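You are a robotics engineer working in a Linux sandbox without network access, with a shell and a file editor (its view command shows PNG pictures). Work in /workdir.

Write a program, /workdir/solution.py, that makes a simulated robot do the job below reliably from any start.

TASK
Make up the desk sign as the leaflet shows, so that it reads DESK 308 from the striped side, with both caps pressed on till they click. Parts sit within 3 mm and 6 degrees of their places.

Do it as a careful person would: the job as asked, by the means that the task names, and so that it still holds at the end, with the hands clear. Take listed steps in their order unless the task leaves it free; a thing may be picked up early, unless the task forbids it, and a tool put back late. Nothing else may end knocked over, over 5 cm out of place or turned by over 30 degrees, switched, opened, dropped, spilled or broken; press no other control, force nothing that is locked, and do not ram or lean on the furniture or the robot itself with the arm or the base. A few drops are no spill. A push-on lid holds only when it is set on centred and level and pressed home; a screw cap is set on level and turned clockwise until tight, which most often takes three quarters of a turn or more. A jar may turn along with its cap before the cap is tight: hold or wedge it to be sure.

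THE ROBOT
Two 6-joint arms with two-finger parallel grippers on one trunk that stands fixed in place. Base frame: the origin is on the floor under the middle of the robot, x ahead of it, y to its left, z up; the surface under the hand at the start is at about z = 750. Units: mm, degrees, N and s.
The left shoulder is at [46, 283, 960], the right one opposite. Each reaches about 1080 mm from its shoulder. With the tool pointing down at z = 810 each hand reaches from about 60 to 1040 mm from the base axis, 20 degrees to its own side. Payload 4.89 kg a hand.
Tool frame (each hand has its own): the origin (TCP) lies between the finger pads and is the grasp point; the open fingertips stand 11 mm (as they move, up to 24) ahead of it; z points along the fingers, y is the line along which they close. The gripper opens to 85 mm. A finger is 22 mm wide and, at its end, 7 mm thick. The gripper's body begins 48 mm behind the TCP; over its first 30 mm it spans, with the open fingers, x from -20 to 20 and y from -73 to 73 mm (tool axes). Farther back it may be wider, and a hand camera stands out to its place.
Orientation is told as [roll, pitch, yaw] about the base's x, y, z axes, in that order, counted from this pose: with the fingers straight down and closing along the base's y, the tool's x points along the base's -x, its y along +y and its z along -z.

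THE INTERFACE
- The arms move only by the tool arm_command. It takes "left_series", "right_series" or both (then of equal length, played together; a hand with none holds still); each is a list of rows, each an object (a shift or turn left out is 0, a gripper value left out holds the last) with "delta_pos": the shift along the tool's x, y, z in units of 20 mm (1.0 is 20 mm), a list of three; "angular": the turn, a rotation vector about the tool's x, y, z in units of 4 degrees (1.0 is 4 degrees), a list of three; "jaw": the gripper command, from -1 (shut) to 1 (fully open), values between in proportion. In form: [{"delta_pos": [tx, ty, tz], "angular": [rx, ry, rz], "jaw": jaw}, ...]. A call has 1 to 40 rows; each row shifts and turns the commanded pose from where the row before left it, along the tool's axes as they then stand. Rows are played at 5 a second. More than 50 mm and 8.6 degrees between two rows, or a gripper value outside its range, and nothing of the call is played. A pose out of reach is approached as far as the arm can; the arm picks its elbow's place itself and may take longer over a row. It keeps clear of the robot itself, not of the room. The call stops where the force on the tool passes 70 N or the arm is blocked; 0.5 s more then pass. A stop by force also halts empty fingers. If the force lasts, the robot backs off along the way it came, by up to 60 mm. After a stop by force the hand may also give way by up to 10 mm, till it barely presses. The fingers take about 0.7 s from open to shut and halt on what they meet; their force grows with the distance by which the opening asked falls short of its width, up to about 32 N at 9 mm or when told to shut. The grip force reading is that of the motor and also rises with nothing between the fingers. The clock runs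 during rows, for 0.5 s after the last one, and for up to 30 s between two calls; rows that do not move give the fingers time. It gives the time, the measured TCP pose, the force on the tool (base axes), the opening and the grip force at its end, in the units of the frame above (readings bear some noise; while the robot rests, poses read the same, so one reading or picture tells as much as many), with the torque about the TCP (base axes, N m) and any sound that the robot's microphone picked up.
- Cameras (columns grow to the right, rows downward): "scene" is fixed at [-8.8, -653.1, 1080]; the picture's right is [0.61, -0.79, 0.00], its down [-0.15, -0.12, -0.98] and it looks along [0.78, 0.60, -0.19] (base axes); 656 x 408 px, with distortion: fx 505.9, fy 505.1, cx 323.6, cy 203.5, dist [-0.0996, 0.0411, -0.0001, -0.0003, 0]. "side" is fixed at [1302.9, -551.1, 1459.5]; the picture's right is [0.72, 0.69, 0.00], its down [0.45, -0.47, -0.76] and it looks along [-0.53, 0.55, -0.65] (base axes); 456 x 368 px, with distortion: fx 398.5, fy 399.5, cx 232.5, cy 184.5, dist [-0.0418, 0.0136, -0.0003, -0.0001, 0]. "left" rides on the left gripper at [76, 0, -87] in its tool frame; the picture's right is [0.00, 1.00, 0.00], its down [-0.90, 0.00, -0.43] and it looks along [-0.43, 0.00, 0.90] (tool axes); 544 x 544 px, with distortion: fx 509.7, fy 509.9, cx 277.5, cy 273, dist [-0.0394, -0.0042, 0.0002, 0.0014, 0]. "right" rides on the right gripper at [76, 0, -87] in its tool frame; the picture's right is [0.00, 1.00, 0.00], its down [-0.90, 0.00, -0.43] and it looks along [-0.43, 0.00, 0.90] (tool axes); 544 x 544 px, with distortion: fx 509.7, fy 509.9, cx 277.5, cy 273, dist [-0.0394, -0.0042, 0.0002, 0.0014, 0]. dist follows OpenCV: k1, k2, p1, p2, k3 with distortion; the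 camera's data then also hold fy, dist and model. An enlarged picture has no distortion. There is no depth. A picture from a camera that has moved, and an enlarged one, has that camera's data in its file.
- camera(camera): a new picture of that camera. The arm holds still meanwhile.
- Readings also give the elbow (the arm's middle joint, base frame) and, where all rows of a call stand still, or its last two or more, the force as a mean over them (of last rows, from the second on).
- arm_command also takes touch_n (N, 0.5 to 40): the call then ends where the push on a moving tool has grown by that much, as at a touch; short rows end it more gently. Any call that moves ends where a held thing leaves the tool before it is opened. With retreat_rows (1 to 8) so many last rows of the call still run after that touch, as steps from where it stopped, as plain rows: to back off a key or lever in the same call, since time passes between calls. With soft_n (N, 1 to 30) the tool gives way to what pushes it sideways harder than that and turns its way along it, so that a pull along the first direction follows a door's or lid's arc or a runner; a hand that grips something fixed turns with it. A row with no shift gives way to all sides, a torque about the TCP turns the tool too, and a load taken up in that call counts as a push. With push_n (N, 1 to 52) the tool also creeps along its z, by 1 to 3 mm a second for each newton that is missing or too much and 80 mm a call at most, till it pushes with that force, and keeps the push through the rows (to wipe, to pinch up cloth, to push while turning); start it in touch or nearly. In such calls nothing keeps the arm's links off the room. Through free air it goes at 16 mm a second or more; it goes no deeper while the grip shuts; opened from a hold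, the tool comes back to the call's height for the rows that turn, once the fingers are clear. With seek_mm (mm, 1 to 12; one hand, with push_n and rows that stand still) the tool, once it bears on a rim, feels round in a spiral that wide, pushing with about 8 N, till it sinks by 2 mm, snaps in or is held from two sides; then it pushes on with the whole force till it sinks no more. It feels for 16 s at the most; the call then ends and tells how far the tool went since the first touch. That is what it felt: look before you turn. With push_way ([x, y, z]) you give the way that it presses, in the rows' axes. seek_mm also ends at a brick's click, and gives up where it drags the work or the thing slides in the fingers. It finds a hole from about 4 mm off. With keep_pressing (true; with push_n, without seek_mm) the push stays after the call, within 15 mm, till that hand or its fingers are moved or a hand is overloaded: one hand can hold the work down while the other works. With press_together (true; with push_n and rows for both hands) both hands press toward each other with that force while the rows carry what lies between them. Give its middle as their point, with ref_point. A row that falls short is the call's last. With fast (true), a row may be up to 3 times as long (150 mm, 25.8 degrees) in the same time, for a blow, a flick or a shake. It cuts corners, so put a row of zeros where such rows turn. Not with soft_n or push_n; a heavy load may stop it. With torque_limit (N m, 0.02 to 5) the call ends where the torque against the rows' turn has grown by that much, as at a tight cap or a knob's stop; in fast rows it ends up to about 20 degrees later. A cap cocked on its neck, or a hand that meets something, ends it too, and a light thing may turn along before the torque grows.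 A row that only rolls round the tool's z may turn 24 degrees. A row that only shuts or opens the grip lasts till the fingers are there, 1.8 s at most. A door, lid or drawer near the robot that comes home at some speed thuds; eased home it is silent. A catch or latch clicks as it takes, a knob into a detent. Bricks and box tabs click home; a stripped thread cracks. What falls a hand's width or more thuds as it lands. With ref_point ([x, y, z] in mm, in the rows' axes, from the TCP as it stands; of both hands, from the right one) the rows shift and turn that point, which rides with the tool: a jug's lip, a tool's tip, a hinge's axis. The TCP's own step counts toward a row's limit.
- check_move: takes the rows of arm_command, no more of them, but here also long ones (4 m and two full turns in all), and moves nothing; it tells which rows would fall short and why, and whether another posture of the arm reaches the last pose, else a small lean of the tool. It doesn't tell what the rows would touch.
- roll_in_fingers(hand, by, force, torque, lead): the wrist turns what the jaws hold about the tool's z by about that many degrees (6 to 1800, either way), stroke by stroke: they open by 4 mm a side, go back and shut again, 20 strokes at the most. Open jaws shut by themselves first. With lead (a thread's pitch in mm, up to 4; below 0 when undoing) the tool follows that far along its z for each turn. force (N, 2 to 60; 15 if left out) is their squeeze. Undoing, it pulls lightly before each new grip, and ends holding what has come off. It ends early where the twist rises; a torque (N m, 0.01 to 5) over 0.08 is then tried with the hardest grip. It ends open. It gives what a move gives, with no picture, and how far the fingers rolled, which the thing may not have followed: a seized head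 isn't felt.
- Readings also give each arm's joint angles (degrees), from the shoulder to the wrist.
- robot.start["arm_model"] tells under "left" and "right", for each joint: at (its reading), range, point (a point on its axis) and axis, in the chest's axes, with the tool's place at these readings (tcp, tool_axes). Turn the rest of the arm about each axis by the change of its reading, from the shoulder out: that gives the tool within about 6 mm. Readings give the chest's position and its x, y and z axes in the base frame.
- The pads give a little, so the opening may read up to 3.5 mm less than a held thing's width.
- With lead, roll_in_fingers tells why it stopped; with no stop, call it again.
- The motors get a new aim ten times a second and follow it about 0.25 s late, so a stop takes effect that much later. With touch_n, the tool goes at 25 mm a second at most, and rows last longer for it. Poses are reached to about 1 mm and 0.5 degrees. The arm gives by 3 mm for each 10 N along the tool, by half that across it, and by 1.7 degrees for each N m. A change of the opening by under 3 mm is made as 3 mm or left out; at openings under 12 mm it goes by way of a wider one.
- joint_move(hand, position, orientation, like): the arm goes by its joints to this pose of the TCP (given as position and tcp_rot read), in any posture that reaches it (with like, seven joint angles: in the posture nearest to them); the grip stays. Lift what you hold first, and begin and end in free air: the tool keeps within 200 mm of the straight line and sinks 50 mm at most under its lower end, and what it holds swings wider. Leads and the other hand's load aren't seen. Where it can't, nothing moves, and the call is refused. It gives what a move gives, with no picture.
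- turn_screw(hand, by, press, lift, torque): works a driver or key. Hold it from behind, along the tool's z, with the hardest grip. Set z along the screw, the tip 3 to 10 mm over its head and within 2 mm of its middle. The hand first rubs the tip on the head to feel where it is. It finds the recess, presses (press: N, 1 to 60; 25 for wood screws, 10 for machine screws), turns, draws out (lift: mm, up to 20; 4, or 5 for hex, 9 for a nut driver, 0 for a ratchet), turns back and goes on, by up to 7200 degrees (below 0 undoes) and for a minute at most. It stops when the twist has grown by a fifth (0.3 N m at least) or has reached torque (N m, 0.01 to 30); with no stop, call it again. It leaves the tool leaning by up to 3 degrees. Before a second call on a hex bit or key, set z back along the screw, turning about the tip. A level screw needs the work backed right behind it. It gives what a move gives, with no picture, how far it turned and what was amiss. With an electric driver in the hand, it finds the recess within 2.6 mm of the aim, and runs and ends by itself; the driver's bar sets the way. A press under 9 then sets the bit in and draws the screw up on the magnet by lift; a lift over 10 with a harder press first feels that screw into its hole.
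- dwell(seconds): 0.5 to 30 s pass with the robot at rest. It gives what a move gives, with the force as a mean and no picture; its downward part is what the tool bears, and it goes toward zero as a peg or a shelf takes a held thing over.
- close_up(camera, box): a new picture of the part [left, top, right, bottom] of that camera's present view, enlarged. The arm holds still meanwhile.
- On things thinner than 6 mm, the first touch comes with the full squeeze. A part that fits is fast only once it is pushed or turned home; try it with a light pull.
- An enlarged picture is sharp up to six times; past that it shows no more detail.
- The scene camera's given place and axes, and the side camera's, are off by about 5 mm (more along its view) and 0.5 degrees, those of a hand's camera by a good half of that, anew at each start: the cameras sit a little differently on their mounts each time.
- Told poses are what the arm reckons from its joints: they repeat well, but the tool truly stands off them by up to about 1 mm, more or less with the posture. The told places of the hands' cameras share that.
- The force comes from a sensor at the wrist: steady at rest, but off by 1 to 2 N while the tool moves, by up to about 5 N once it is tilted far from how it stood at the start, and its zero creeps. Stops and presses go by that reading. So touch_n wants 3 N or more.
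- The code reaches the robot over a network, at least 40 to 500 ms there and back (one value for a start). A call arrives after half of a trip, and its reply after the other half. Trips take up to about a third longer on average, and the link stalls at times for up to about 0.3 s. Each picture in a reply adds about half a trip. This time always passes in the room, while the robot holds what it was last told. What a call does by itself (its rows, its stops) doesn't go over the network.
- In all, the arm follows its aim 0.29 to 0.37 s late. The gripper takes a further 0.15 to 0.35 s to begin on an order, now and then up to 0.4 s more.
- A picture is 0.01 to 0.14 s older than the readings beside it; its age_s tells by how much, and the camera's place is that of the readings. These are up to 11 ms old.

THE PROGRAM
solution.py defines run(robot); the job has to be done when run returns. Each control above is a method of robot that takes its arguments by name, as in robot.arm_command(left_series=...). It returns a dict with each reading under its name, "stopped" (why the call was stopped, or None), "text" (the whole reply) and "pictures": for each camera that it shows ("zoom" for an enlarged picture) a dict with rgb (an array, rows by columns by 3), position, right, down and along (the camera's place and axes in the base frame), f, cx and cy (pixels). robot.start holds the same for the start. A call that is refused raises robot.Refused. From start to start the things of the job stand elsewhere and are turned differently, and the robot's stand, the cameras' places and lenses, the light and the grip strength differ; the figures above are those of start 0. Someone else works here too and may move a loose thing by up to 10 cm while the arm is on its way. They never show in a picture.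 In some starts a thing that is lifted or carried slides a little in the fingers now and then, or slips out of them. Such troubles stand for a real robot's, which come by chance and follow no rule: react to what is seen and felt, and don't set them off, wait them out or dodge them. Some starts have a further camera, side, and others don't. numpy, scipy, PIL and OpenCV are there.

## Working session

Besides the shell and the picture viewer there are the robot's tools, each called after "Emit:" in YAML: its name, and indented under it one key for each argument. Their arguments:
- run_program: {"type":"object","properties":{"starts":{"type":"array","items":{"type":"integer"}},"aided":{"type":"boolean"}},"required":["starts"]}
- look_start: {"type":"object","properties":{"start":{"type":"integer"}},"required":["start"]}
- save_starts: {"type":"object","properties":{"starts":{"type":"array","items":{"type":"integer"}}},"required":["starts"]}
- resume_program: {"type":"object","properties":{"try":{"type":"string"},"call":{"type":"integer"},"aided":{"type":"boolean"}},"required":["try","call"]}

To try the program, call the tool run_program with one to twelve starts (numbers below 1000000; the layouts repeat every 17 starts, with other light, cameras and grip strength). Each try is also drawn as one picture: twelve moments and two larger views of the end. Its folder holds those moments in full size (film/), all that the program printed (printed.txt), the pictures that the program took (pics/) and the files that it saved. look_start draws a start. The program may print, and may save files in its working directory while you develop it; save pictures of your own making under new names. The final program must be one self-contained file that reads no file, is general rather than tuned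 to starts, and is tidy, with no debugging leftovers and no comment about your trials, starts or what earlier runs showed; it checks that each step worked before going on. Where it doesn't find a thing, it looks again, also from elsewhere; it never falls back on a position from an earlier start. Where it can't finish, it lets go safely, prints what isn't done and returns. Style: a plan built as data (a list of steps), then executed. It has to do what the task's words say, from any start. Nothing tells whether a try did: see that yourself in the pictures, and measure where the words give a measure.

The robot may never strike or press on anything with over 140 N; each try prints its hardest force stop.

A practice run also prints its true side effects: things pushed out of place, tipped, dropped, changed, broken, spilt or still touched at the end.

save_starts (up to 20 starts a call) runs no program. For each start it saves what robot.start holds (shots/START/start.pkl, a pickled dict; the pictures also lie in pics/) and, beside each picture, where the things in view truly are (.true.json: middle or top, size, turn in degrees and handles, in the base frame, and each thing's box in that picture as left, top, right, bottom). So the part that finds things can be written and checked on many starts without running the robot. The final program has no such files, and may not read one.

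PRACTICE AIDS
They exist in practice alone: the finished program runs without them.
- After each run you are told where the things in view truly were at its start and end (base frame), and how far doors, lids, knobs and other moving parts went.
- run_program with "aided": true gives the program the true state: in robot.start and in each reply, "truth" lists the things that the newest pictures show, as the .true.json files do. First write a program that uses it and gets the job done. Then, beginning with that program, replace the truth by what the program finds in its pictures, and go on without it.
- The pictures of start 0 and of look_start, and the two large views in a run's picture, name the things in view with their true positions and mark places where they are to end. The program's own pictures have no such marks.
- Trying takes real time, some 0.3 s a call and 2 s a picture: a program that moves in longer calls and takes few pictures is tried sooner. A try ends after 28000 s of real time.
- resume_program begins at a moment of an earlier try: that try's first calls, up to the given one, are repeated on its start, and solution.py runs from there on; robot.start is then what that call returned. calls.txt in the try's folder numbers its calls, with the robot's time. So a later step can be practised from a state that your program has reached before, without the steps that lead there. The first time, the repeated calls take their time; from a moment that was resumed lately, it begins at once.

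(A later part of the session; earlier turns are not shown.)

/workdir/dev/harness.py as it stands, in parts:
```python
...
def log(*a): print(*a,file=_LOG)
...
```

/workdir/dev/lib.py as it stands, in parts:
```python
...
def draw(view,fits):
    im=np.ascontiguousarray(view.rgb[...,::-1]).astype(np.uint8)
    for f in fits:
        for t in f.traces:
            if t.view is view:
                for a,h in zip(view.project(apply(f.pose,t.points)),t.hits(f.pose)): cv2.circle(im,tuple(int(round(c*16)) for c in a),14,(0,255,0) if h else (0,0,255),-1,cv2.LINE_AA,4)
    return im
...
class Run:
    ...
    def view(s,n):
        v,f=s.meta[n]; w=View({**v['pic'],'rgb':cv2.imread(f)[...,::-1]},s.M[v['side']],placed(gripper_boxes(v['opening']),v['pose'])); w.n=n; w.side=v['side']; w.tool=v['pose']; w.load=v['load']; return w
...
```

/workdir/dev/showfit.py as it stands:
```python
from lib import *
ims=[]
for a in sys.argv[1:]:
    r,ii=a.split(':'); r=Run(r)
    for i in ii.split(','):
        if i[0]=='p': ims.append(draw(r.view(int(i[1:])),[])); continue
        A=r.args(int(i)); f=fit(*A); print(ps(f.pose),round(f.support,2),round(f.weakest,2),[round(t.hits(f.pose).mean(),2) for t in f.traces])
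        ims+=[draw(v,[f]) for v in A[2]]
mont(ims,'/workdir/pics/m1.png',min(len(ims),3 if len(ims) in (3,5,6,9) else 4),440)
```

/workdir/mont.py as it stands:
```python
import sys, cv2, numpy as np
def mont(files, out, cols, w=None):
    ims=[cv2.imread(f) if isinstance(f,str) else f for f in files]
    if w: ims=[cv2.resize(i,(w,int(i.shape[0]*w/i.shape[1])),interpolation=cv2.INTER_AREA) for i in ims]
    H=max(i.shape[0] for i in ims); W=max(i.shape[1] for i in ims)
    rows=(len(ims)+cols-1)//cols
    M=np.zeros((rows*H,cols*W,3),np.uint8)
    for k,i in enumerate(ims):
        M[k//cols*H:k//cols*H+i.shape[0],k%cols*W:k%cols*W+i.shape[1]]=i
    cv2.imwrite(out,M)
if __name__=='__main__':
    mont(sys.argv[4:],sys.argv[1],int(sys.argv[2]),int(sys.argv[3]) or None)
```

```bash
cd /workdir; cat > dev/lg <<'E'
#!/bin/bash
# lg run from to [grep -v pattern]
f=/workdir/runs/$1/log.txt
grep -n '' $f | sed -n "$2,$3p" | sed -e 's/stopped in row/STOP/' -e 's/(\(right\|left\) hand): the force on the tool chan.*/touch/' -e 's/  */ /g' -e "s/'//g" -e 's/\. / /g' -e 's/\.\]/]/g' -e 's/\[ /[/g' -e 's/, / /g'| grep -v "${4:-XXXX}" | cut -c1-${W:-150}
E
chmod +x dev/lg; dev/lg 020_start26 1 400 ' #\|BLOCK\|RAIL\|CAP\|thing\|TRUE [npts][uol]\|WORD \[[0-9]*\] ' | head -64
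```

```text
1:>> unload
2:<< unload cpu 0.0
3:>> survey
5: TRUE sign stand (850.0 -60.0 795.0) -171.0 0
6: TRUE word tile (851.0 -251.0 784.0) -99.0 0
19: TRUE desk sign leaflet (1077.0 363.0 883.0) -104.0 0
47: fit0 STAND [3 5 7 9] [852.9 -63.7 750 ][-171.5 0 0 ] d [1.1 -0.5 0 ] [0 0 0.5] sup 0.57 0.50 n 2086
48: fit1 STAND [3 5 7 9] [1058.7 -381.8 750 ][90 0 0] d [0.2 -0.7 0 ] [0 0 -0] sup 0.28 0.11 n 2097
49: fit2 STAND [3 5 7 9] [1058.2 -130.8 750 ][90.3 0 0 ] d [5.2 -2.2 0 ] [0 0 0.3] sup 0.18 0.07 n 930
50: fit3 STAND [3 5 7 9] [1058.7 -362.4 750 ][90 0 0] d [-4.4 -0.7 0 ] [0 0 -0] sup 0.28 0.11 n 2213
51: fit4 STAND [3 5 7 9] [1058.6 -318.9 750 ][89.9 0 0 ] d [-2.9 -0.6 0 ] [0 0 -0.1] sup 0.26 0.06 n 2287
59: TRUE sign stand (796.0 -89.0 795.0) -172.0 0
65: fit5 STAND [32] [846.5 -61.5 752.3][-171.5 0 0 ] d [5.9 -3.1 2.3] [0 0 0] sup 0.97 0.96 n 241
66: fit6 STAND [34] [848.2 -63.1 753.2][-171.6 0 0 ] d [4.5 -1.3 3.2] [0 0 -0.1] sup 0.89 0.88 n 346
67: fit7 STAND [36] [851.4 -64.1 751.9][-171.5 0 0 ] d [1.5 0.2 1.9] [0 0 0] sup 0.90 0.86 n 339
68: fit8 STAND [38] [869.4 -71.4 741.9][-169.2 0 0 ] d [-15.2 10.1 -8.1] [0 0 2.3] sup 0.27 0.09 n 289
69: fit9 STAND [40] [858.7 -77.8 750.3][-171.7 0 0 ] d [-3.7 14.9 0.3] [0 0 -0.2] sup 0.59 0.12 n 310
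70: fit10 STAND [42] [853.3 -78.7 754.6][-171.7 0 0 ] d [1.7 14.9 4.6] [0 0 -0.2] sup 0.70 0.23 n 320
71:NOTE TROUBLE in survey the stand was not seen clearly
72:>> unload
73:<< unload cpu 0.0
74:>> survey
105: fit11 STAND [45 47 49 51] [799 -92.3 750 ][-171.7 0 0 ] d [-0.9 0.4 0 ] [0 0 0.3] sup 0.71 0.58 n 2135
106: fit12 STAND [45 47 49 51] [785.4 -67.4 750 ][7.7 0 0 ] d [-4.5 1 0 ] [0 0 1.7] sup 0.29 0.15 n 2613
107: fit13 STAND [45 47 49 51] [835.5 -87 750 ][-171.7 0 0 ] d [0.7 0.9 0 ] [0 0 0.3] sup 0.53 0.18 n 1808
108: fit14 STAND [45 47 49 51] [1057.6 -381.8 750 ][90.1 0 0 ] d [-3.8 0.4 0 ] [0 0 0.1] sup 0.30 0.12 n 1667
109: fit15 STAND [45 47 49 51] [1057.6 -341.6 750 ][89.9 0 0 ] d [-3.6 0.4 0 ] [0 0 -0.1] sup 0.28 0.06 n 1842
122: fit16 STAND [74] [792.8 -89.5 753.1][-171.6 0 0 ] d [5.7 -3.6 3.1] [0 0 0.1] sup 0.94 0.93 n 347
123: fit17 STAND [76] [794.3 -92 753 ][-171.7 0 0 ] d [4.6 -1 3 ] [0 0 0] sup 0.90 0.89 n 427
124: fit18 STAND [78] [797.5 -92.5 751.9][-171.7 0 0 ] d [1.5 0 1.9] [0 0 0] sup 0.90 0.84 n 409
125: fit19 STAND [80] [798.5 -90.6 752.7][-171.6 0 0 ] d [0.2 -1.8 2.7] [0 0 0.1] sup 0.88 0.72 n 405
126: fit20 STAND [82] [798.7 -87.6 752.4][-171.6 0 0 ] d [-0.5 -4.7 2.4] [0 0 0.1] sup 0.91 0.89 n 388
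127: fit21 STAND [84] [795.7 -86.7 753.8][-171.7 0 0 ] d [2.4 -6 3.8] [0 0 0] sup 0.93 0.91 n 402
141: fit22 STAND [87] [795.2 -91.9 743.4][-171.6 0 0 ] d [1.1 2.4 -6.8] [0 0 0.1] sup 0.90 0.88 n 391
142: fit23 STAND [89] [795.9 -93.5 744.8][-171.4 0 0 ] d [0.7 4.1 -5.4] [0 0 0.2] sup 0.90 0.88 n 386
143: fit24 STAND [91] [797.4 -90 742.1][-171.6 0 0 ] d [-1.4 0.8 -8 ] [0 0 0.1] sup 0.96 0.90 n 379
144: fit25 STAND [93] [800 -87.9 742.7][-171.7 0 0 ] d [-4.2 -0.9 -7.4] [0 0 0] sup 0.94 0.88 n 356
145: fit26 STAND [95] [795.5 -86.8 741.5][-171.6 0 0 ] d [0.1 -2.6 -8.6] [0 0 0.1] sup 0.94 0.87 n 389
146: fit27 STAND [97] [795.1 -87.9 741.8][-171.5 0 0 ] d [0.6 -1.6 -8.3] [0 0 0.1] sup 0.87 0.80 n 382
165:<< survey cpu 28.4
178: mount [-1.4 3.4 -7.8] [0.3 -0.1 0.3]
179: mount [2.5 -1.8 1.4] [0.1 0.1 0 ]
180:>> inspect the DESK tile in its slot 
185: fit46 STAND [99 101] [795 -89 749.9][-171.8 0 0 ] d [-0.1 -0.1 0 ] [0 0 0.1] sup 0.88 0.83 n 761
186: fit47 WORD [99 101] [850.7 -81.5 794.8][-171.3 0.7 -0.6] d [1.9 0.5 0.9] [-0.6 0.7 0.6] sup 0.30 0.17 n 77
187: fit48 WORD [99 101] [854.6 -81.5 794.1][-172.6 -1.8 -0.2] d [-1.9 1.1 -5.3] [-0.2 -1.7 -0.8] sup 0.24 0.12 n 71
188:<< inspect False cpu 0.4
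189:>> advance the DESK tile in its slot
190:>> examine <WORD DESK [850.3 -251.2 784 ][-98.8 0 0 ]>
198: fit49 WORD [104 106 108] [851.1 -251.3 783.8][-99 -0.2 0.1] d [-0 0.8 -0.2] [0.1 -0.2 -0.2] sup 0.95 0.91 n 134
199:<< examine True <WORD DESK [851.1 -251.3 784 ][-99 -0 0]> cpu 0.3
200:>> pick move(right grip [0 0 13.4][0 0 180] to [852.6 -80.8 793.9][-171.8 0 0 ]) <WORD DESK [851.1 -251.3 784 ][-99 -0 0]>
211: TRUE word tile (850.0 -251.0 784.0) -99.0 0
214: TRUE word tile (850.0 -251.0 814.0) -99.0 0
215:<< pick cpu 0.2
216:>> insert right the DESK tile in its slot [852.6 -80.8 793.9][-171.8 0 0 ]
218: TRUE word tile (845.0 -26.0 883.0) -172.0 0
235: fit66 STAND [119] [796 -89.4 749.9][-171.6 0 0 ] d [-0.9 0.5 0 ] [0 0 0.2] sup 0.99 0.98 n 181
237: TRUE word tile (854.0 -81.0 883.0) -172.0 0
238:>> lower right [853.6 -80.9 807 ][-171.6 0.1 180 ] 11
240: TRUE word tile (854.0 -81.0 803.0) -172.0 0
242: TRUE word tile (854.0 -81.0 794.0) -171.0 0
244: TRUE word tile (854.0 -81.0 794.0) -172.0 0
249:<< lower cpu 0.0
```

```bash
cd /workdir; dev/lg 020_start26 204 250 'fit[56][3-9]\|fit6[0-2]'; dev/lg 020_start26 250 900 'XX' | grep -A14 '>> set_down' | head -18;  dev/lg 020_start26 250 900 'XX' | grep 'examine\|fit.*\(WORD\|DIGIT\) \[[0-9]* [0-9]* [0-9]*\]' | head -12
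```

```text
204: fit50 WORD [111] [850.7 -251.2 784 ][-98.9 -0 0 ] d [-0 -0.4 -0 ] [-0 -0 0.1] sup 0.95 0.86 n 22
205: #112 t216.4 r n5 {touch_n: 7} [850.3 -251.4 852.5] [0.3 -0.1 81.1] F [0.3 0.1 1.2] w 28.9 0.1 
206: #113 t219.3 r n11 {touch_n: 7} [850.4 -251.3 796.9] [0.3 -0.1 81.1] F [0.6 -0.1 0.8] w 28.9 0.0 
207: #114 t220.2 r n1 [850.4 -251.3 797.0] [0.3 -0.1 81.1] F [0.5 0.2 1.2] w 28.9 0.0 
208: #115 PIC right f648
209: fit51 WORD [115] [850.8 -251.2 784 ][-98.9 -0 0 ] d [0 0.1 -0 ] [0 0 0] sup 0.68 0.66 n 28
210: #116 t221.8 r n1 -1 [850.4 -251.3 797.0] [0.3 -0.1 81.1] F [0.6 -0.2 0.9] w 4.8 36.1 
211: TRUE word tile (850.0 -251.0 784.0) -99.0 0
212: TRUE slotted block (850.0 -251.0 759.0) -99.0 0
213: #117 t223.3 r n4 [850.2 -251.2 826.9] [0.3 -0.1 81.1] F [-0.9 -0.5 0.2] w 4.8 36.1 
214: TRUE word tile (850.0 -251.0 814.0) -99.0 0
215:<< pick cpu 0.2
216:>> insert right the DESK tile in its slot [852.6 -80.8 793.9][-171.8 0 0 ]
217: #118 t228.1 r n20 [845.3 -26.6 895.6] [-0.2 -0.2 8.1] F [-0.9 -0.2 1.2] w 4.8 36.1 
218: TRUE word tile (845.0 -26.0 883.0) -172.0 0
219: TRUE slotted block (816.0 307.0 759.0) -103.0 0
220: #119 PIC right f496
221: fit52 WORD [119] [845 -26.7 884.3][-171.9 0.2 0.2] d [-0 -0 1.7] [0 -0 -0] sup 0.89 0.43 n 27
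236: #120 t230.0 r n4 [854.0 -81.7 895.9] [-0.2 -0.2 8.1] F [-1.0 0.7 0.1] w 4.8 35.5 
237: TRUE word tile (854.0 -81.0 883.0) -172.0 0
238:>> lower right [853.6 -80.9 807 ][-171.6 0.1 180 ] 11
239: #121 t233.7 r n15 {touch_n: 6} [854.0 -81.2 821.0] [0.2 0.0 8.5] F [-0.2 0.6 1.1] w 4.8 35.9 
240: TRUE word tile (854.0 -81.0 803.0) -172.0 0
241: #122 t236.1 r n12 {touch_n: 4} [853.9 -81.1 812.4] [0.1 -0.1 8.5] F [-0.8 0.2 1.7] w 4.8 36.1 STOP 9 touch
242: TRUE word tile (854.0 -81.0 794.0) -171.0 0
243: #123 t239.0 r n11 {push_n: 4} [853.9 -81.2 812.3] [0.1 -0.2 8.5] F [-1.1 -0.2 2.6] w 4.8 36.0 
244: TRUE word tile (854.0 -81.0 794.0) -172.0 0
245: #124 t240.2 r n6 {touch_n: 3} [853.8 -81.2 812.3] [0.1 -0.1 8.5] F [-0.7 -0.3 1.3] w 4.8 35.8 STOP 3 touch
246: #125 t243.4 r n13 {push_n: 4} [853.9 -81.2 812.3] [0.2 -0.1 8.5] F [-0.9 1.3 3.3] w 4.8 36.5 
247: #126 t244.5 r n6 {touch_n: 3} [853.9 -81.2 812.3] [0.2 -0.1 8.5] F [-0.6 1.2 2.0] w 4.8 36.3 STOP 2 touch
248: #127 t246.0 r n7 {touch_n: 8} [853.9 -81.1 812.3] [0.2 -0.1 8.5] F [-0.3 0.5 1.0] w 4.8 36.1 STOP 4 touch
249:<< lower cpu 0.0
250: #128 t247.5 r n4 [853.8 -81.2 837.0] [0.2 0.0 8.5] F [-0.9 -0.2 0.7] w 4.8 35.9 
320:>> set_down right [690 -2 778][-150 0 0]
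321: #147 t287.1 r n12 [690.7 -2.6 831.1] [0.2 0.0 29.8] F [0.4 -0.5 0.4] w 4.8 36.3 
322: TRUE word tile (690.0 -2.0 805.0) -150.0 1
323: #148 t289.3 r n8 {touch_n: 4} [691.6 -1.9 804.0] [0.2 -0.1 29.8] F [-0.6 0.0 1.4] w 4.8 36.1 STOP 8 touch
324: TRUE word tile (691.0 -2.0 778.0) -150.0 0
325: #149 t290.4 r n1 -0.6047058823529412 [691.6 -1.9 804.0] [0.2 -0.1 29.8] F [-0.4 -0.1 0.5] w 16.8 0.0 
326: TRUE word tile (693.0 -4.0 778.0) -150.0 7
327: #150 t292.5 r n7 [691.3 -1.9 858.8] [0.2 -0.1 29.8] F [-0.2 0.6 0.1] w 16.8 0.0 
328: TRUE word tile (708.0 -26.0 752.0) -157.0 90
329:<< set_down cpu 0.0
330:NOTE set_down
331:<< unload cpu 0.1
332:>> survey
333: #151 t297.4 r n21 [330.9 -483.0 1131.2] [-0.1 0.0 0.1] F [0.2 0.1 0.7] w 16.8 0.0 
334: #152 t302.0 l n19 [774.0 86.1 1099.9] [0.1 0.0 -0.1] F [-0.7 0.5 0.5] w 85.2 0.0 
412:>> examine < spot [725.2 -23.7 763.3][0 0 0]>
421: fit124 DIGIT [189 191 193] [713.8 -30.9 758 ][-76.3 3.6 80.8] d [3.7 0.6 -2 ] [-1.8 3.9 -0.4] sup 0.12 0.04 n 209
422: fit125 WORD [189 191 193] [718.3 -53.2 772.8][-45.4 3.2 74.8] d [3 1.8 1.4] [-0.7 5.1 -3.5] sup 0.07 0.05 n 194
423:<< examine False < spot [725.2 -23.7 763.3][0 0 0]> cpu 3.6
424:>> examine < spot [846.1 -249 775.2][0 0 0]>
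432: fit127 DIGIT [195 197 199] [833.9 -261 770.7][170 -14.2 -88.5] d [-3.4 2.2 1.5] [1.1 1.1 -1.2] sup 0.34 0.08 n 183
433: fit128 WORD [195 197 199] [828 -263.3 778 ][-109.3 -19.6 -119.9] d [3 1 0.8] [-0.3 -4.3 -0.6] sup 0.20 0.04 n 124
434:<< examine False < spot [846.1 -249 775.2][0 0 0]> cpu 4.0
435:>> examine < spot [1015.7 308.7 791.9][0 0 0]>
444: fit130 DIGIT [202 204 206] [1003.6 338.1 802.8][10.4 -74.6 -115.2] d [-0.4 -2.5 -0.6] [-3.5 -2.2 0.7] sup 0.17 0.14 n 208
445: fit131 WORD [202 204 206] [997 332.4 805.9][-132.8 -41.4 -153.7] d [2.6 2.8 0.7] [0 -1.2 3.1] sup 0.15 0.10 n 203
446:<< examine False < spot [1015.7 308.7 791.9][0 0 0]> cpu 1.5
```

```bash
cd /workdir/dev; python3 showfit.py 020_start26:125 ; python3 - <<'E'
from lib import *
r=Run('020_start26'); ims=[]
for n in (189,191,193): ims.append(draw(r.view(n),[]))
for n in (189,191,193): ims.append(cv2.cvtColor(np.uint8(r.view(n).dark*200+r.view(n).clear*50),cv2.COLOR_GRAY2BGR))
ns=[n for n in r.meta if r.meta[n][0]['load']]; print(ns)
for n in ns[:3]: ims.append(draw(r.view(n),[]))
ims.append(draw(r.view(115),[]))
mont(ims,'/workdir/pics/m1.png',5,290)
E
./lg 020_start26 251 319 ' #\|TRUE s' | grep -v 'fit.*sup 0\.[0-7]' 
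```

```text
[718.29 -53.22 772.76] [-45.43   3.23  74.8 ] 0.07 0.05 [np.float64(0.07), np.float64(0.06), np.float64(0.08)]
[119, 130, 139]
251: TRUE word tile (853.0 -81.0 819.0) -171.0 0
253: TRUE word tile (845.0 -26.0 877.0) -171.0 0
255: fit67 WORD [130] [845.5 -26.8 879 ][-171.5 -0.1 -0.2] d [0 0 -3.6] [-0 0 0] sup 0.86 0.41 n 28
256: fit68 WORD [130] [845.5 -26.8 879 ][-171.5 -0.1 -0.2] d [0 -0 -0.6] [-0 0 0] sup 0.86 0.41 n 28
257: fit69 WORD [130] [845.5 -26.8 879 ][-171.5 -0.1 -0.2] d [-0 -0 2.4] [-0 0 0] sup 0.86 0.41 n 28
258: fit70 WORD [130] [845.5 -26.8 879 ][-171.5 -0.1 -0.2] d [-0 -0 5.4] [-0 0 0] sup 0.86 0.41 n 28
269: fit81 STAND [130] [796 -89.5 749.9][-171.6 0 0 ] d [0 0.2 0 ] [0 0 0] sup 0.99 0.98 n 181
271: TRUE word tile (851.0 -81.0 881.0) -171.0 0
272:>> lower right [851.1 -81.4 807 ][-171.6 0.1 180 ] 14.583505838873407
274: TRUE word tile (851.0 -81.0 805.0) -171.0 1
278: TRUE word tile (853.0 -81.0 800.0) -172.0 0
280: TRUE word tile (853.0 -81.0 798.0) -172.0 0
281:<< lower cpu 0.0
283: TRUE word tile (851.0 -81.0 823.0) -172.0 1
285: TRUE word tile (844.0 -26.0 873.0) -172.0 1
288: fit83 WORD [139] [844.5 -26.7 874.3][-171.6 -0.7 -0.1] d [0 0 -5.6] [0 0 -0] sup 0.86 0.40 n 29
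289: fit84 WORD [139] [844.5 -26.7 874 ][-171.6 -0.7 -0.1] d [0 0 -2.9] [0 0 -0] sup 0.86 0.40 n 29
290: fit85 WORD [139] [844.5 -26.7 873.8][-171.6 -0.7 -0.1] d [0 0 -0] [0 0 -0] sup 0.86 0.40 n 29
291: fit86 WORD [139] [844.6 -26.7 873.7][-171.6 -0.7 -0.1] d [-0 0 2.8] [0 0 -0] sup 0.90 0.40 n 29
292: fit87 WORD [139] [844.6 -26.7 873.6][-171.6 -0.7 -0.1] d [-0 0 5.7] [0 0 -0] sup 0.90 0.40 n 29
301: fit96 STAND [139] [795.8 -89.5 749.9][-171.6 0 0 ] d [0.1 -0.1 0 ] [0 0 -0] sup 0.98 0.98 n 183
303: TRUE word tile (856.0 -81.0 879.0) -172.0 1
304:>> lower right [855.9 -80.6 807 ][-171.6 0.1 180 ] 20.18614135977225
306: TRUE word tile (855.0 -80.0 845.0) -172.0 1
308: TRUE word tile (855.0 -80.0 837.0) -172.0 1
310: TRUE word tile (855.0 -80.0 827.0) -172.0 1
312: TRUE word tile (855.0 -81.0 819.0) -172.0 1
314: TRUE word tile (855.0 -80.0 813.0) -172.0 0
315:<< lower cpu 0.0
317: TRUE word tile (855.0 -80.0 838.0) -172.0 1
318:NOTE TROUBLE in insert the DESK does not go in
319:>> unload
```

View /workdir/pics/m1.png

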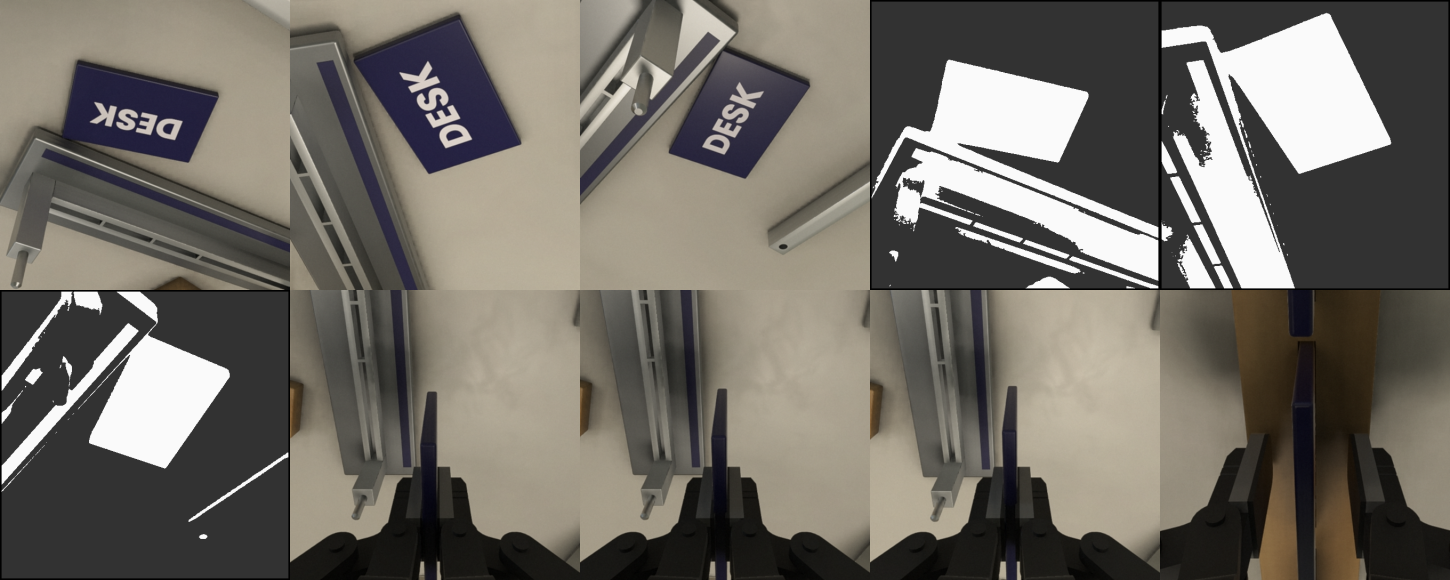

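```bash
cd /workdir; n=$(grep -n '>> pick' runs/020_start0/log.txt | sed -n 3p | cut -d: -f1); W=135 dev/lg 020_start0 $n 9999 'TRUE \(si\|sl\|wo\|po\|to\|de\|number [zefs]\)\|PIC' | head -62
```

```text
313:>> pick move(right grip [0 -21.7 -0 ][90 90 0] to [610 -226 752.5][-90 0 -90]) <DIGIT [791.2 -210.2 752.5][-79.9 -0 -90 ]>
314: #144 t337.7 r n7 [784.3 -170.8 870.2] [-0.1 0.0 10.0] F [-0.2 0.7 0.2] w 85.2 0.1 
315: #145 t339.1 r n1 0.41176470588235303 [784.1 -170.9 870.1] [-0.1 0.0 10.0] F [-0.1 0.7 0.3] w 60.4 0.0 
317: fit87 DIGIT [146] [791.2 -210.4 752.5][-80 -0 -90] d [0.1 0 -0 ] [-0 0 0] sup 0.78 0.59 n 67
318: #147 t342.7 r n6 {touch_n: 7} [790.9 -210.4 829.7] [-0.1 0.0 10.0] F [-0.6 1.2 0.8] w 60.4 0.1 
319: #148 t345.7 r n11 {touch_n: 7} [791.0 -210.2 774.4] [-0.1 0.0 10.0] F [-0.2 1.0 0.4] w 60.4 0.1 
320: #149 t346.8 r n1 [791.0 -210.2 774.6] [-0.1 0.0 10.0] F [-0.3 0.9 0.3] w 60.4 0.0 
322: fit88 DIGIT [150] [791.1 -210.1 752.5][-80 -0 -90] d [-0.3 0 -0 ] [0 0 0] sup 1.00 0.99 n 66
323: #151 t348.7 r n1 -1 [791.1 -210.2 774.6] [-0.1 0.0 10.0] F [-0.2 0.7 0.2] w 36.0 31.6 
324: TRUE number three tile (791.0 -210.0 753.0) -80.0 90
325: #152 t350.4 r n4 [790.9 -210.3 804.4] [-0.1 0.0 10.0] F [-0.4 1.0 -0.8] w 36.0 32.2 
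326: TRUE number three tile (791.0 -210.0 782.0) -80.0 90
327:<< pick cpu 0.2
328:>> set_down right [610 -226 752.5][-90 0 -90]
329: #153 t354.4 r n16 [610.2 -226.2 814.5] [0.1 0.0 0.2] F [-0.5 0.9 0.3] w 36.0 32.0 
330: TRUE number three tile (610.0 -226.0 793.0) -90.0 90
331: #154 t356.9 r n8 {touch_n: 4} [610.1 -226.3 778.6] [0.1 0.0 0.2] F [-0.6 1.3 0.2] w 36.0 32.7 
332: TRUE number three tile (610.0 -226.0 756.0) -90.0 90
333: #155 t359.0 r n7 {touch_n: 3} [610.3 -226.3 774.6] [0.1 0.0 0.2] F [-0.5 1.6 0.7] w 36.0 31.6 STOP 7 touch
334: TRUE number three tile (610.0 -226.0 753.0) -90.0 90
335: #156 t360.4 r n1 0.12941176470588234 [610.3 -226.3 774.6] [0.1 0.0 0.2] F [-0.4 1.6 0.5] w 48.0 0.1 
336: TRUE number three tile (610.0 -226.0 752.0) -90.0 90
337: #157 t362.7 r n7 [609.8 -226.4 829.8] [0.1 0.0 0.2] F [-0.4 0.8 -0.5] w 48.0 0.1 
338:<< set_down cpu 0.1
339:NOTE set_down
340:<< advance cpu 11.9
341:>> advance the 3 tile in its slot
342:>> examine <DIGIT [610.3 -226.3 752.5][-90 0 -90]>
343: #158 t367.6 r n20 [649.3 -161.6 881.9] [-0.1 -16.5 -120.8] F [1.1 -0.7 0.2] w 48.0 0.0 
344: #159 t369.2 r n1 1.0 [648.8 -161.4 882.3] [-0.1 -16.5 -120.8] F [0.9 -1.2 0.5] w 84.8 0.0 
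346: #161 t373.4 r n15 [539.4 -200.4 882.8] [0.0 -16.6 -20.3] F [0.4 0.8 -0.1] w 84.8 0.0 
348: #163 t377.5 r n15 [596.3 -300.1 882.7] [-0.1 -16.4 79.9] F [-1.5 2.7 -0.6] w 84.8 0.1 
350: fit89 DIGIT [160 162 164] [610.6 -226.4 752.8][-89.8 -0 -90.3] d [0.1 -0.3 0.2] [-0.3 -0.2 -0 ] sup 0.96 0.92 n 208
351:<< examine True <DIGIT [610.6 -226.4 752.5][-89.8 -0 -90 ]> cpu 0.4
352:>> pick move(right grip [0 -22.8 8.7][-90 45 180] to [610 -226 778][-30 0 0]) <DIGIT [610.6 -226.4 752.5][-89.8 -0 -90 ]>
353: #165 t382.6 r n16 [658.5 -186.5 870.4] [0.1 45.2 0.3] F [0.8 0.6 0.3] w 84.8 0.1 
354: #166 t384.0 r n1 0.41176470588235303 [658.5 -186.6 870.5] [0.1 45.2 0.3] F [0.8 0.3 0.3] w 60.0 0.1 
356: fit90 DIGIT [167] [610.5 -226.8 752.5][-89.8 -0 -90 ] d [0.4 0 -0 ] [0 0 0] sup 0.67 0.58 n 52
357: #168 t387.9 r n7 {touch_n: 7} [658.1 -227.4 814.5] [0.1 45.2 0.3] F [0.6 1.0 -0.1] w 60.0 0.0 
358: #169 t390.9 r n11 {touch_n: 7} [619.4 -227.5 775.0] [0.1 45.2 0.3] F [0.5 0.8 0.0] w 60.0 0.3 
359: #170 t392.0 r n1 [619.4 -227.5 775.1] [0.1 45.2 0.3] F [0.8 0.7 -0.1] w 60.0 0.1 
361: fit91 DIGIT [171] [610.5 -226.4 752.5][-89.8 -0 -90 ] d [-0.3 -0 -0 ] [0 0 0] sup 1.00 0.98 n 49
362: #172 t394.6 r n1 -1 [619.4 -227.5 775.1] [0.1 45.2 0.4] F [0.7 0.8 0.2] w 36.0 31.8 
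363: TRUE number three tile (610.0 -228.0 753.0) -89.0 90
364: #173 t396.2 r n4 [618.9 -227.7 805.2] [0.1 45.2 0.3] F [0.6 0.7 -1.0] w 36.0 32.1 
365: TRUE number three tile (610.0 -228.0 783.0) -89.0 90
366:<< pick cpu 0.2
367:>> set_down right [610 -226 778][-30 0 0]
368: #174 t401.7 r n23 [598.6 -246.0 826.3] [-0.1 -44.9 59.9] F [-2.4 5.1 -1.7] w 36.0 31.9 
369: TRUE number three tile (610.0 -227.0 813.0) -30.0 179
370: #175 t404.1 r n8 {touch_n: 4} [599.2 -246.0 791.6] [-0.1 -45.0 59.9] F [-2.9 5.5 0.4] w 36.0 31.2 
371: TRUE number three tile (610.0 -227.0 778.0) -30.0 179
372: #176 t405.4 r n7 {touch_n: 3} [599.2 -246.1 791.6] [0.0 -44.9 59.8] F [-2.8 5.3 -1.2] w 36.0 31.4 STOP 3 touch
373: #177 t406.9 r n1 0.12941176470588234 [599.1 -246.1 791.6] [0.0 -44.9 59.8] F [-3.1 5.2 -1.7] w 48.0 0.1 
374: TRUE number three tile (595.0 -254.0 756.0) -30.0 98
375: #178 t409.1 r n7 [579.4 -279.5 830.2] [-0.1 -44.9 59.8] F [-2.4 5.5 -2.4] w 48.0 0.0 
376: TRUE number three tile (595.0 -254.0 752.0) -30.0 90
377:<< set_down cpu 0.1
378:NOTE set_down
379:<< advance cpu 1.1
380:>> advance the 3 tile in its slot
381:>> examine <DIGIT [610.5 -226.6 778 ][-30 0 0]>
```

```bash
cd /workdir; for r in 020_start27 020_start19; do for n in $(grep -n 'NOTE TROUBLE' runs/$r/log.txt | head -3 | cut -d: -f1); do W=170 dev/lg $r $((n-7)) $n 'TRUE \(sl\|wo\|to\|de\|number\)\|PIC\|fit.*CAP.*sup 0.[0-4]\|unload' | tail -4; done; done; for r in runs/020_start2*; do grep -A3 -h 'n1   ' $r/log.txt | grep fit | awk '{printf "%s %s/%s; ", substr($2,1,1), $(NF-3), $NF}'; echo; done
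```

```text
486: #217 t446.5 l n1 -1 [725.4 -145.2 776.4] [-0.1 0.2 -30.2] F [0.1 -0.4 0.9] w 0.0 26.9 
487: #218 t448.1 l n1 -0.06823529411764706 [725.4 -145.2 776.4] [-0.1 0.2 -30.2] F [-0.3 -0.4 0.7] w 40.0 0.0 
488: #219 t450.2 l n7 [725.3 -145.1 831.2] [-0.1 0.2 -30.2] F [0.1 -0.2 0.0] w 40.0 0.0 
489:NOTE TROUBLE in pick the fingers did not close on the cap
592: fit152 CAP [273] [741.9 27.5 863.5][-24.7 -0 -0.1] d [-0 0.1 0.9] [-0 0 0] sup 0.95 0.88 n 22
593: fit153 CAP [273] [741.8 27.1 863.4][-24.7 -0 -0.1] d [-0 -0.4 3.8] [-0 0 0] sup 0.65 0.59 n 23
598: fit158 STAND [273] [713.2 90.5 750 ][95.4 0 0 ] d [4.1 -4.7 0 ] [0 0 0.2] sup 0.64 0.27 n 96
599:NOTE TROUBLE in insert the stand is not where it was
717: fit185 CAP [332] [741.6 27.5 862.9][155.2 -0.1 -0.1] d [0 -0.1 0 ] [0 -0 0] sup 1.00 0.88 n 22
718: fit186 CAP [332] [741.6 27.5 862.9][155.2 -0.1 -0.1] d [0 -0.1 3 ] [0 -0 0] sup 1.00 0.88 n 22
723: fit191 STAND [332] [713.2 90.2 750 ][95.4 0 0 ] d [3.6 -4.5 0 ] [0 0 0.2] sup 0.69 0.14 n 95
724:NOTE TROUBLE in insert the stand is not where it was
499: #225 t466.7 r n1 -1 [783.2 -314.9 775.7] [-0.1 0.1 0.1] F [-0.2 0.2 0.5] w 0.0 26.9 
500: #226 t468.3 r n1 -0.06823529411764706 [783.2 -314.9 775.7] [-0.1 0.1 0.1] F [0.0 0.2 0.6] w 40.0 0.1 
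501: #227 t470.5 r n7 [783.1 -315.0 831.3] [-0.1 0.1 0.1] F [0.1 -0.1 0.3] w 40.0 0.0 
502:NOTE TROUBLE in pick the fingers did not close on the cap
681: fit173 CAP [318] [872 -43.1 862.1][15.9 -0 0.1] d [0 -0.8 0.2] [0 0 0] sup 0.90 0.54 n 31
687: fit179 STAND [318] [777.1 -64.8 750 ][43.8 0 0 ] d [0 5 0] [0 0 -2.2] sup 0.76 0.00 n 62
688:NOTE TROUBLE in insert the stand is not where it was
698: #322 t683.8 r n7 [602.5 71.4 809.6] [-0.3 -45.9 29.9] F [0.0 -0.9 1.3] w 27.6 0.2 STOP 3 (right hand): the arm was blocked; the commanded pose 
699: TRUE post cap (704.0 -148.0 840.0) 97.0 0
700: #323 t685.4 r n4 [602.5 71.4 809.6] [-0.3 -45.9 29.9] F [-0.3 -1.1 0.9] w 27.6 0.0 
701:NOTE TROUBLE in set_down the right arm was stopped on its way
W 0.86/29; D 0.98/42; D 0.87/54; D 0.94/68; D 0.91/56; R 0.89/38; C 0.79/70; C 0.99/70; 
W 0.86/44; D 0.98/56; D 0.96/52; D 0.98/56; R 1.00/46; C 0.97/70; C 0.99/70; 
W 0.86/43; D 0.95/56; D 0.84/56; D 0.93/54; R 0.93/44; C 1.00/70; C 0.99/70; 
W 0.83/42; D 0.80/56; D 0.79/56; D 0.76/54; R 0.96/46; C 0.97/70; C 0.79/70; C 0.91/70; 
W 0.68/28; 
W 0.55/29; D 0.81/42; D 0.86/56; D 0.93/54; R 0.98/44; C 0.00/70; C 0.70/70; C 1.00/70; C 0.99/70; C 0.99/70; 
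```

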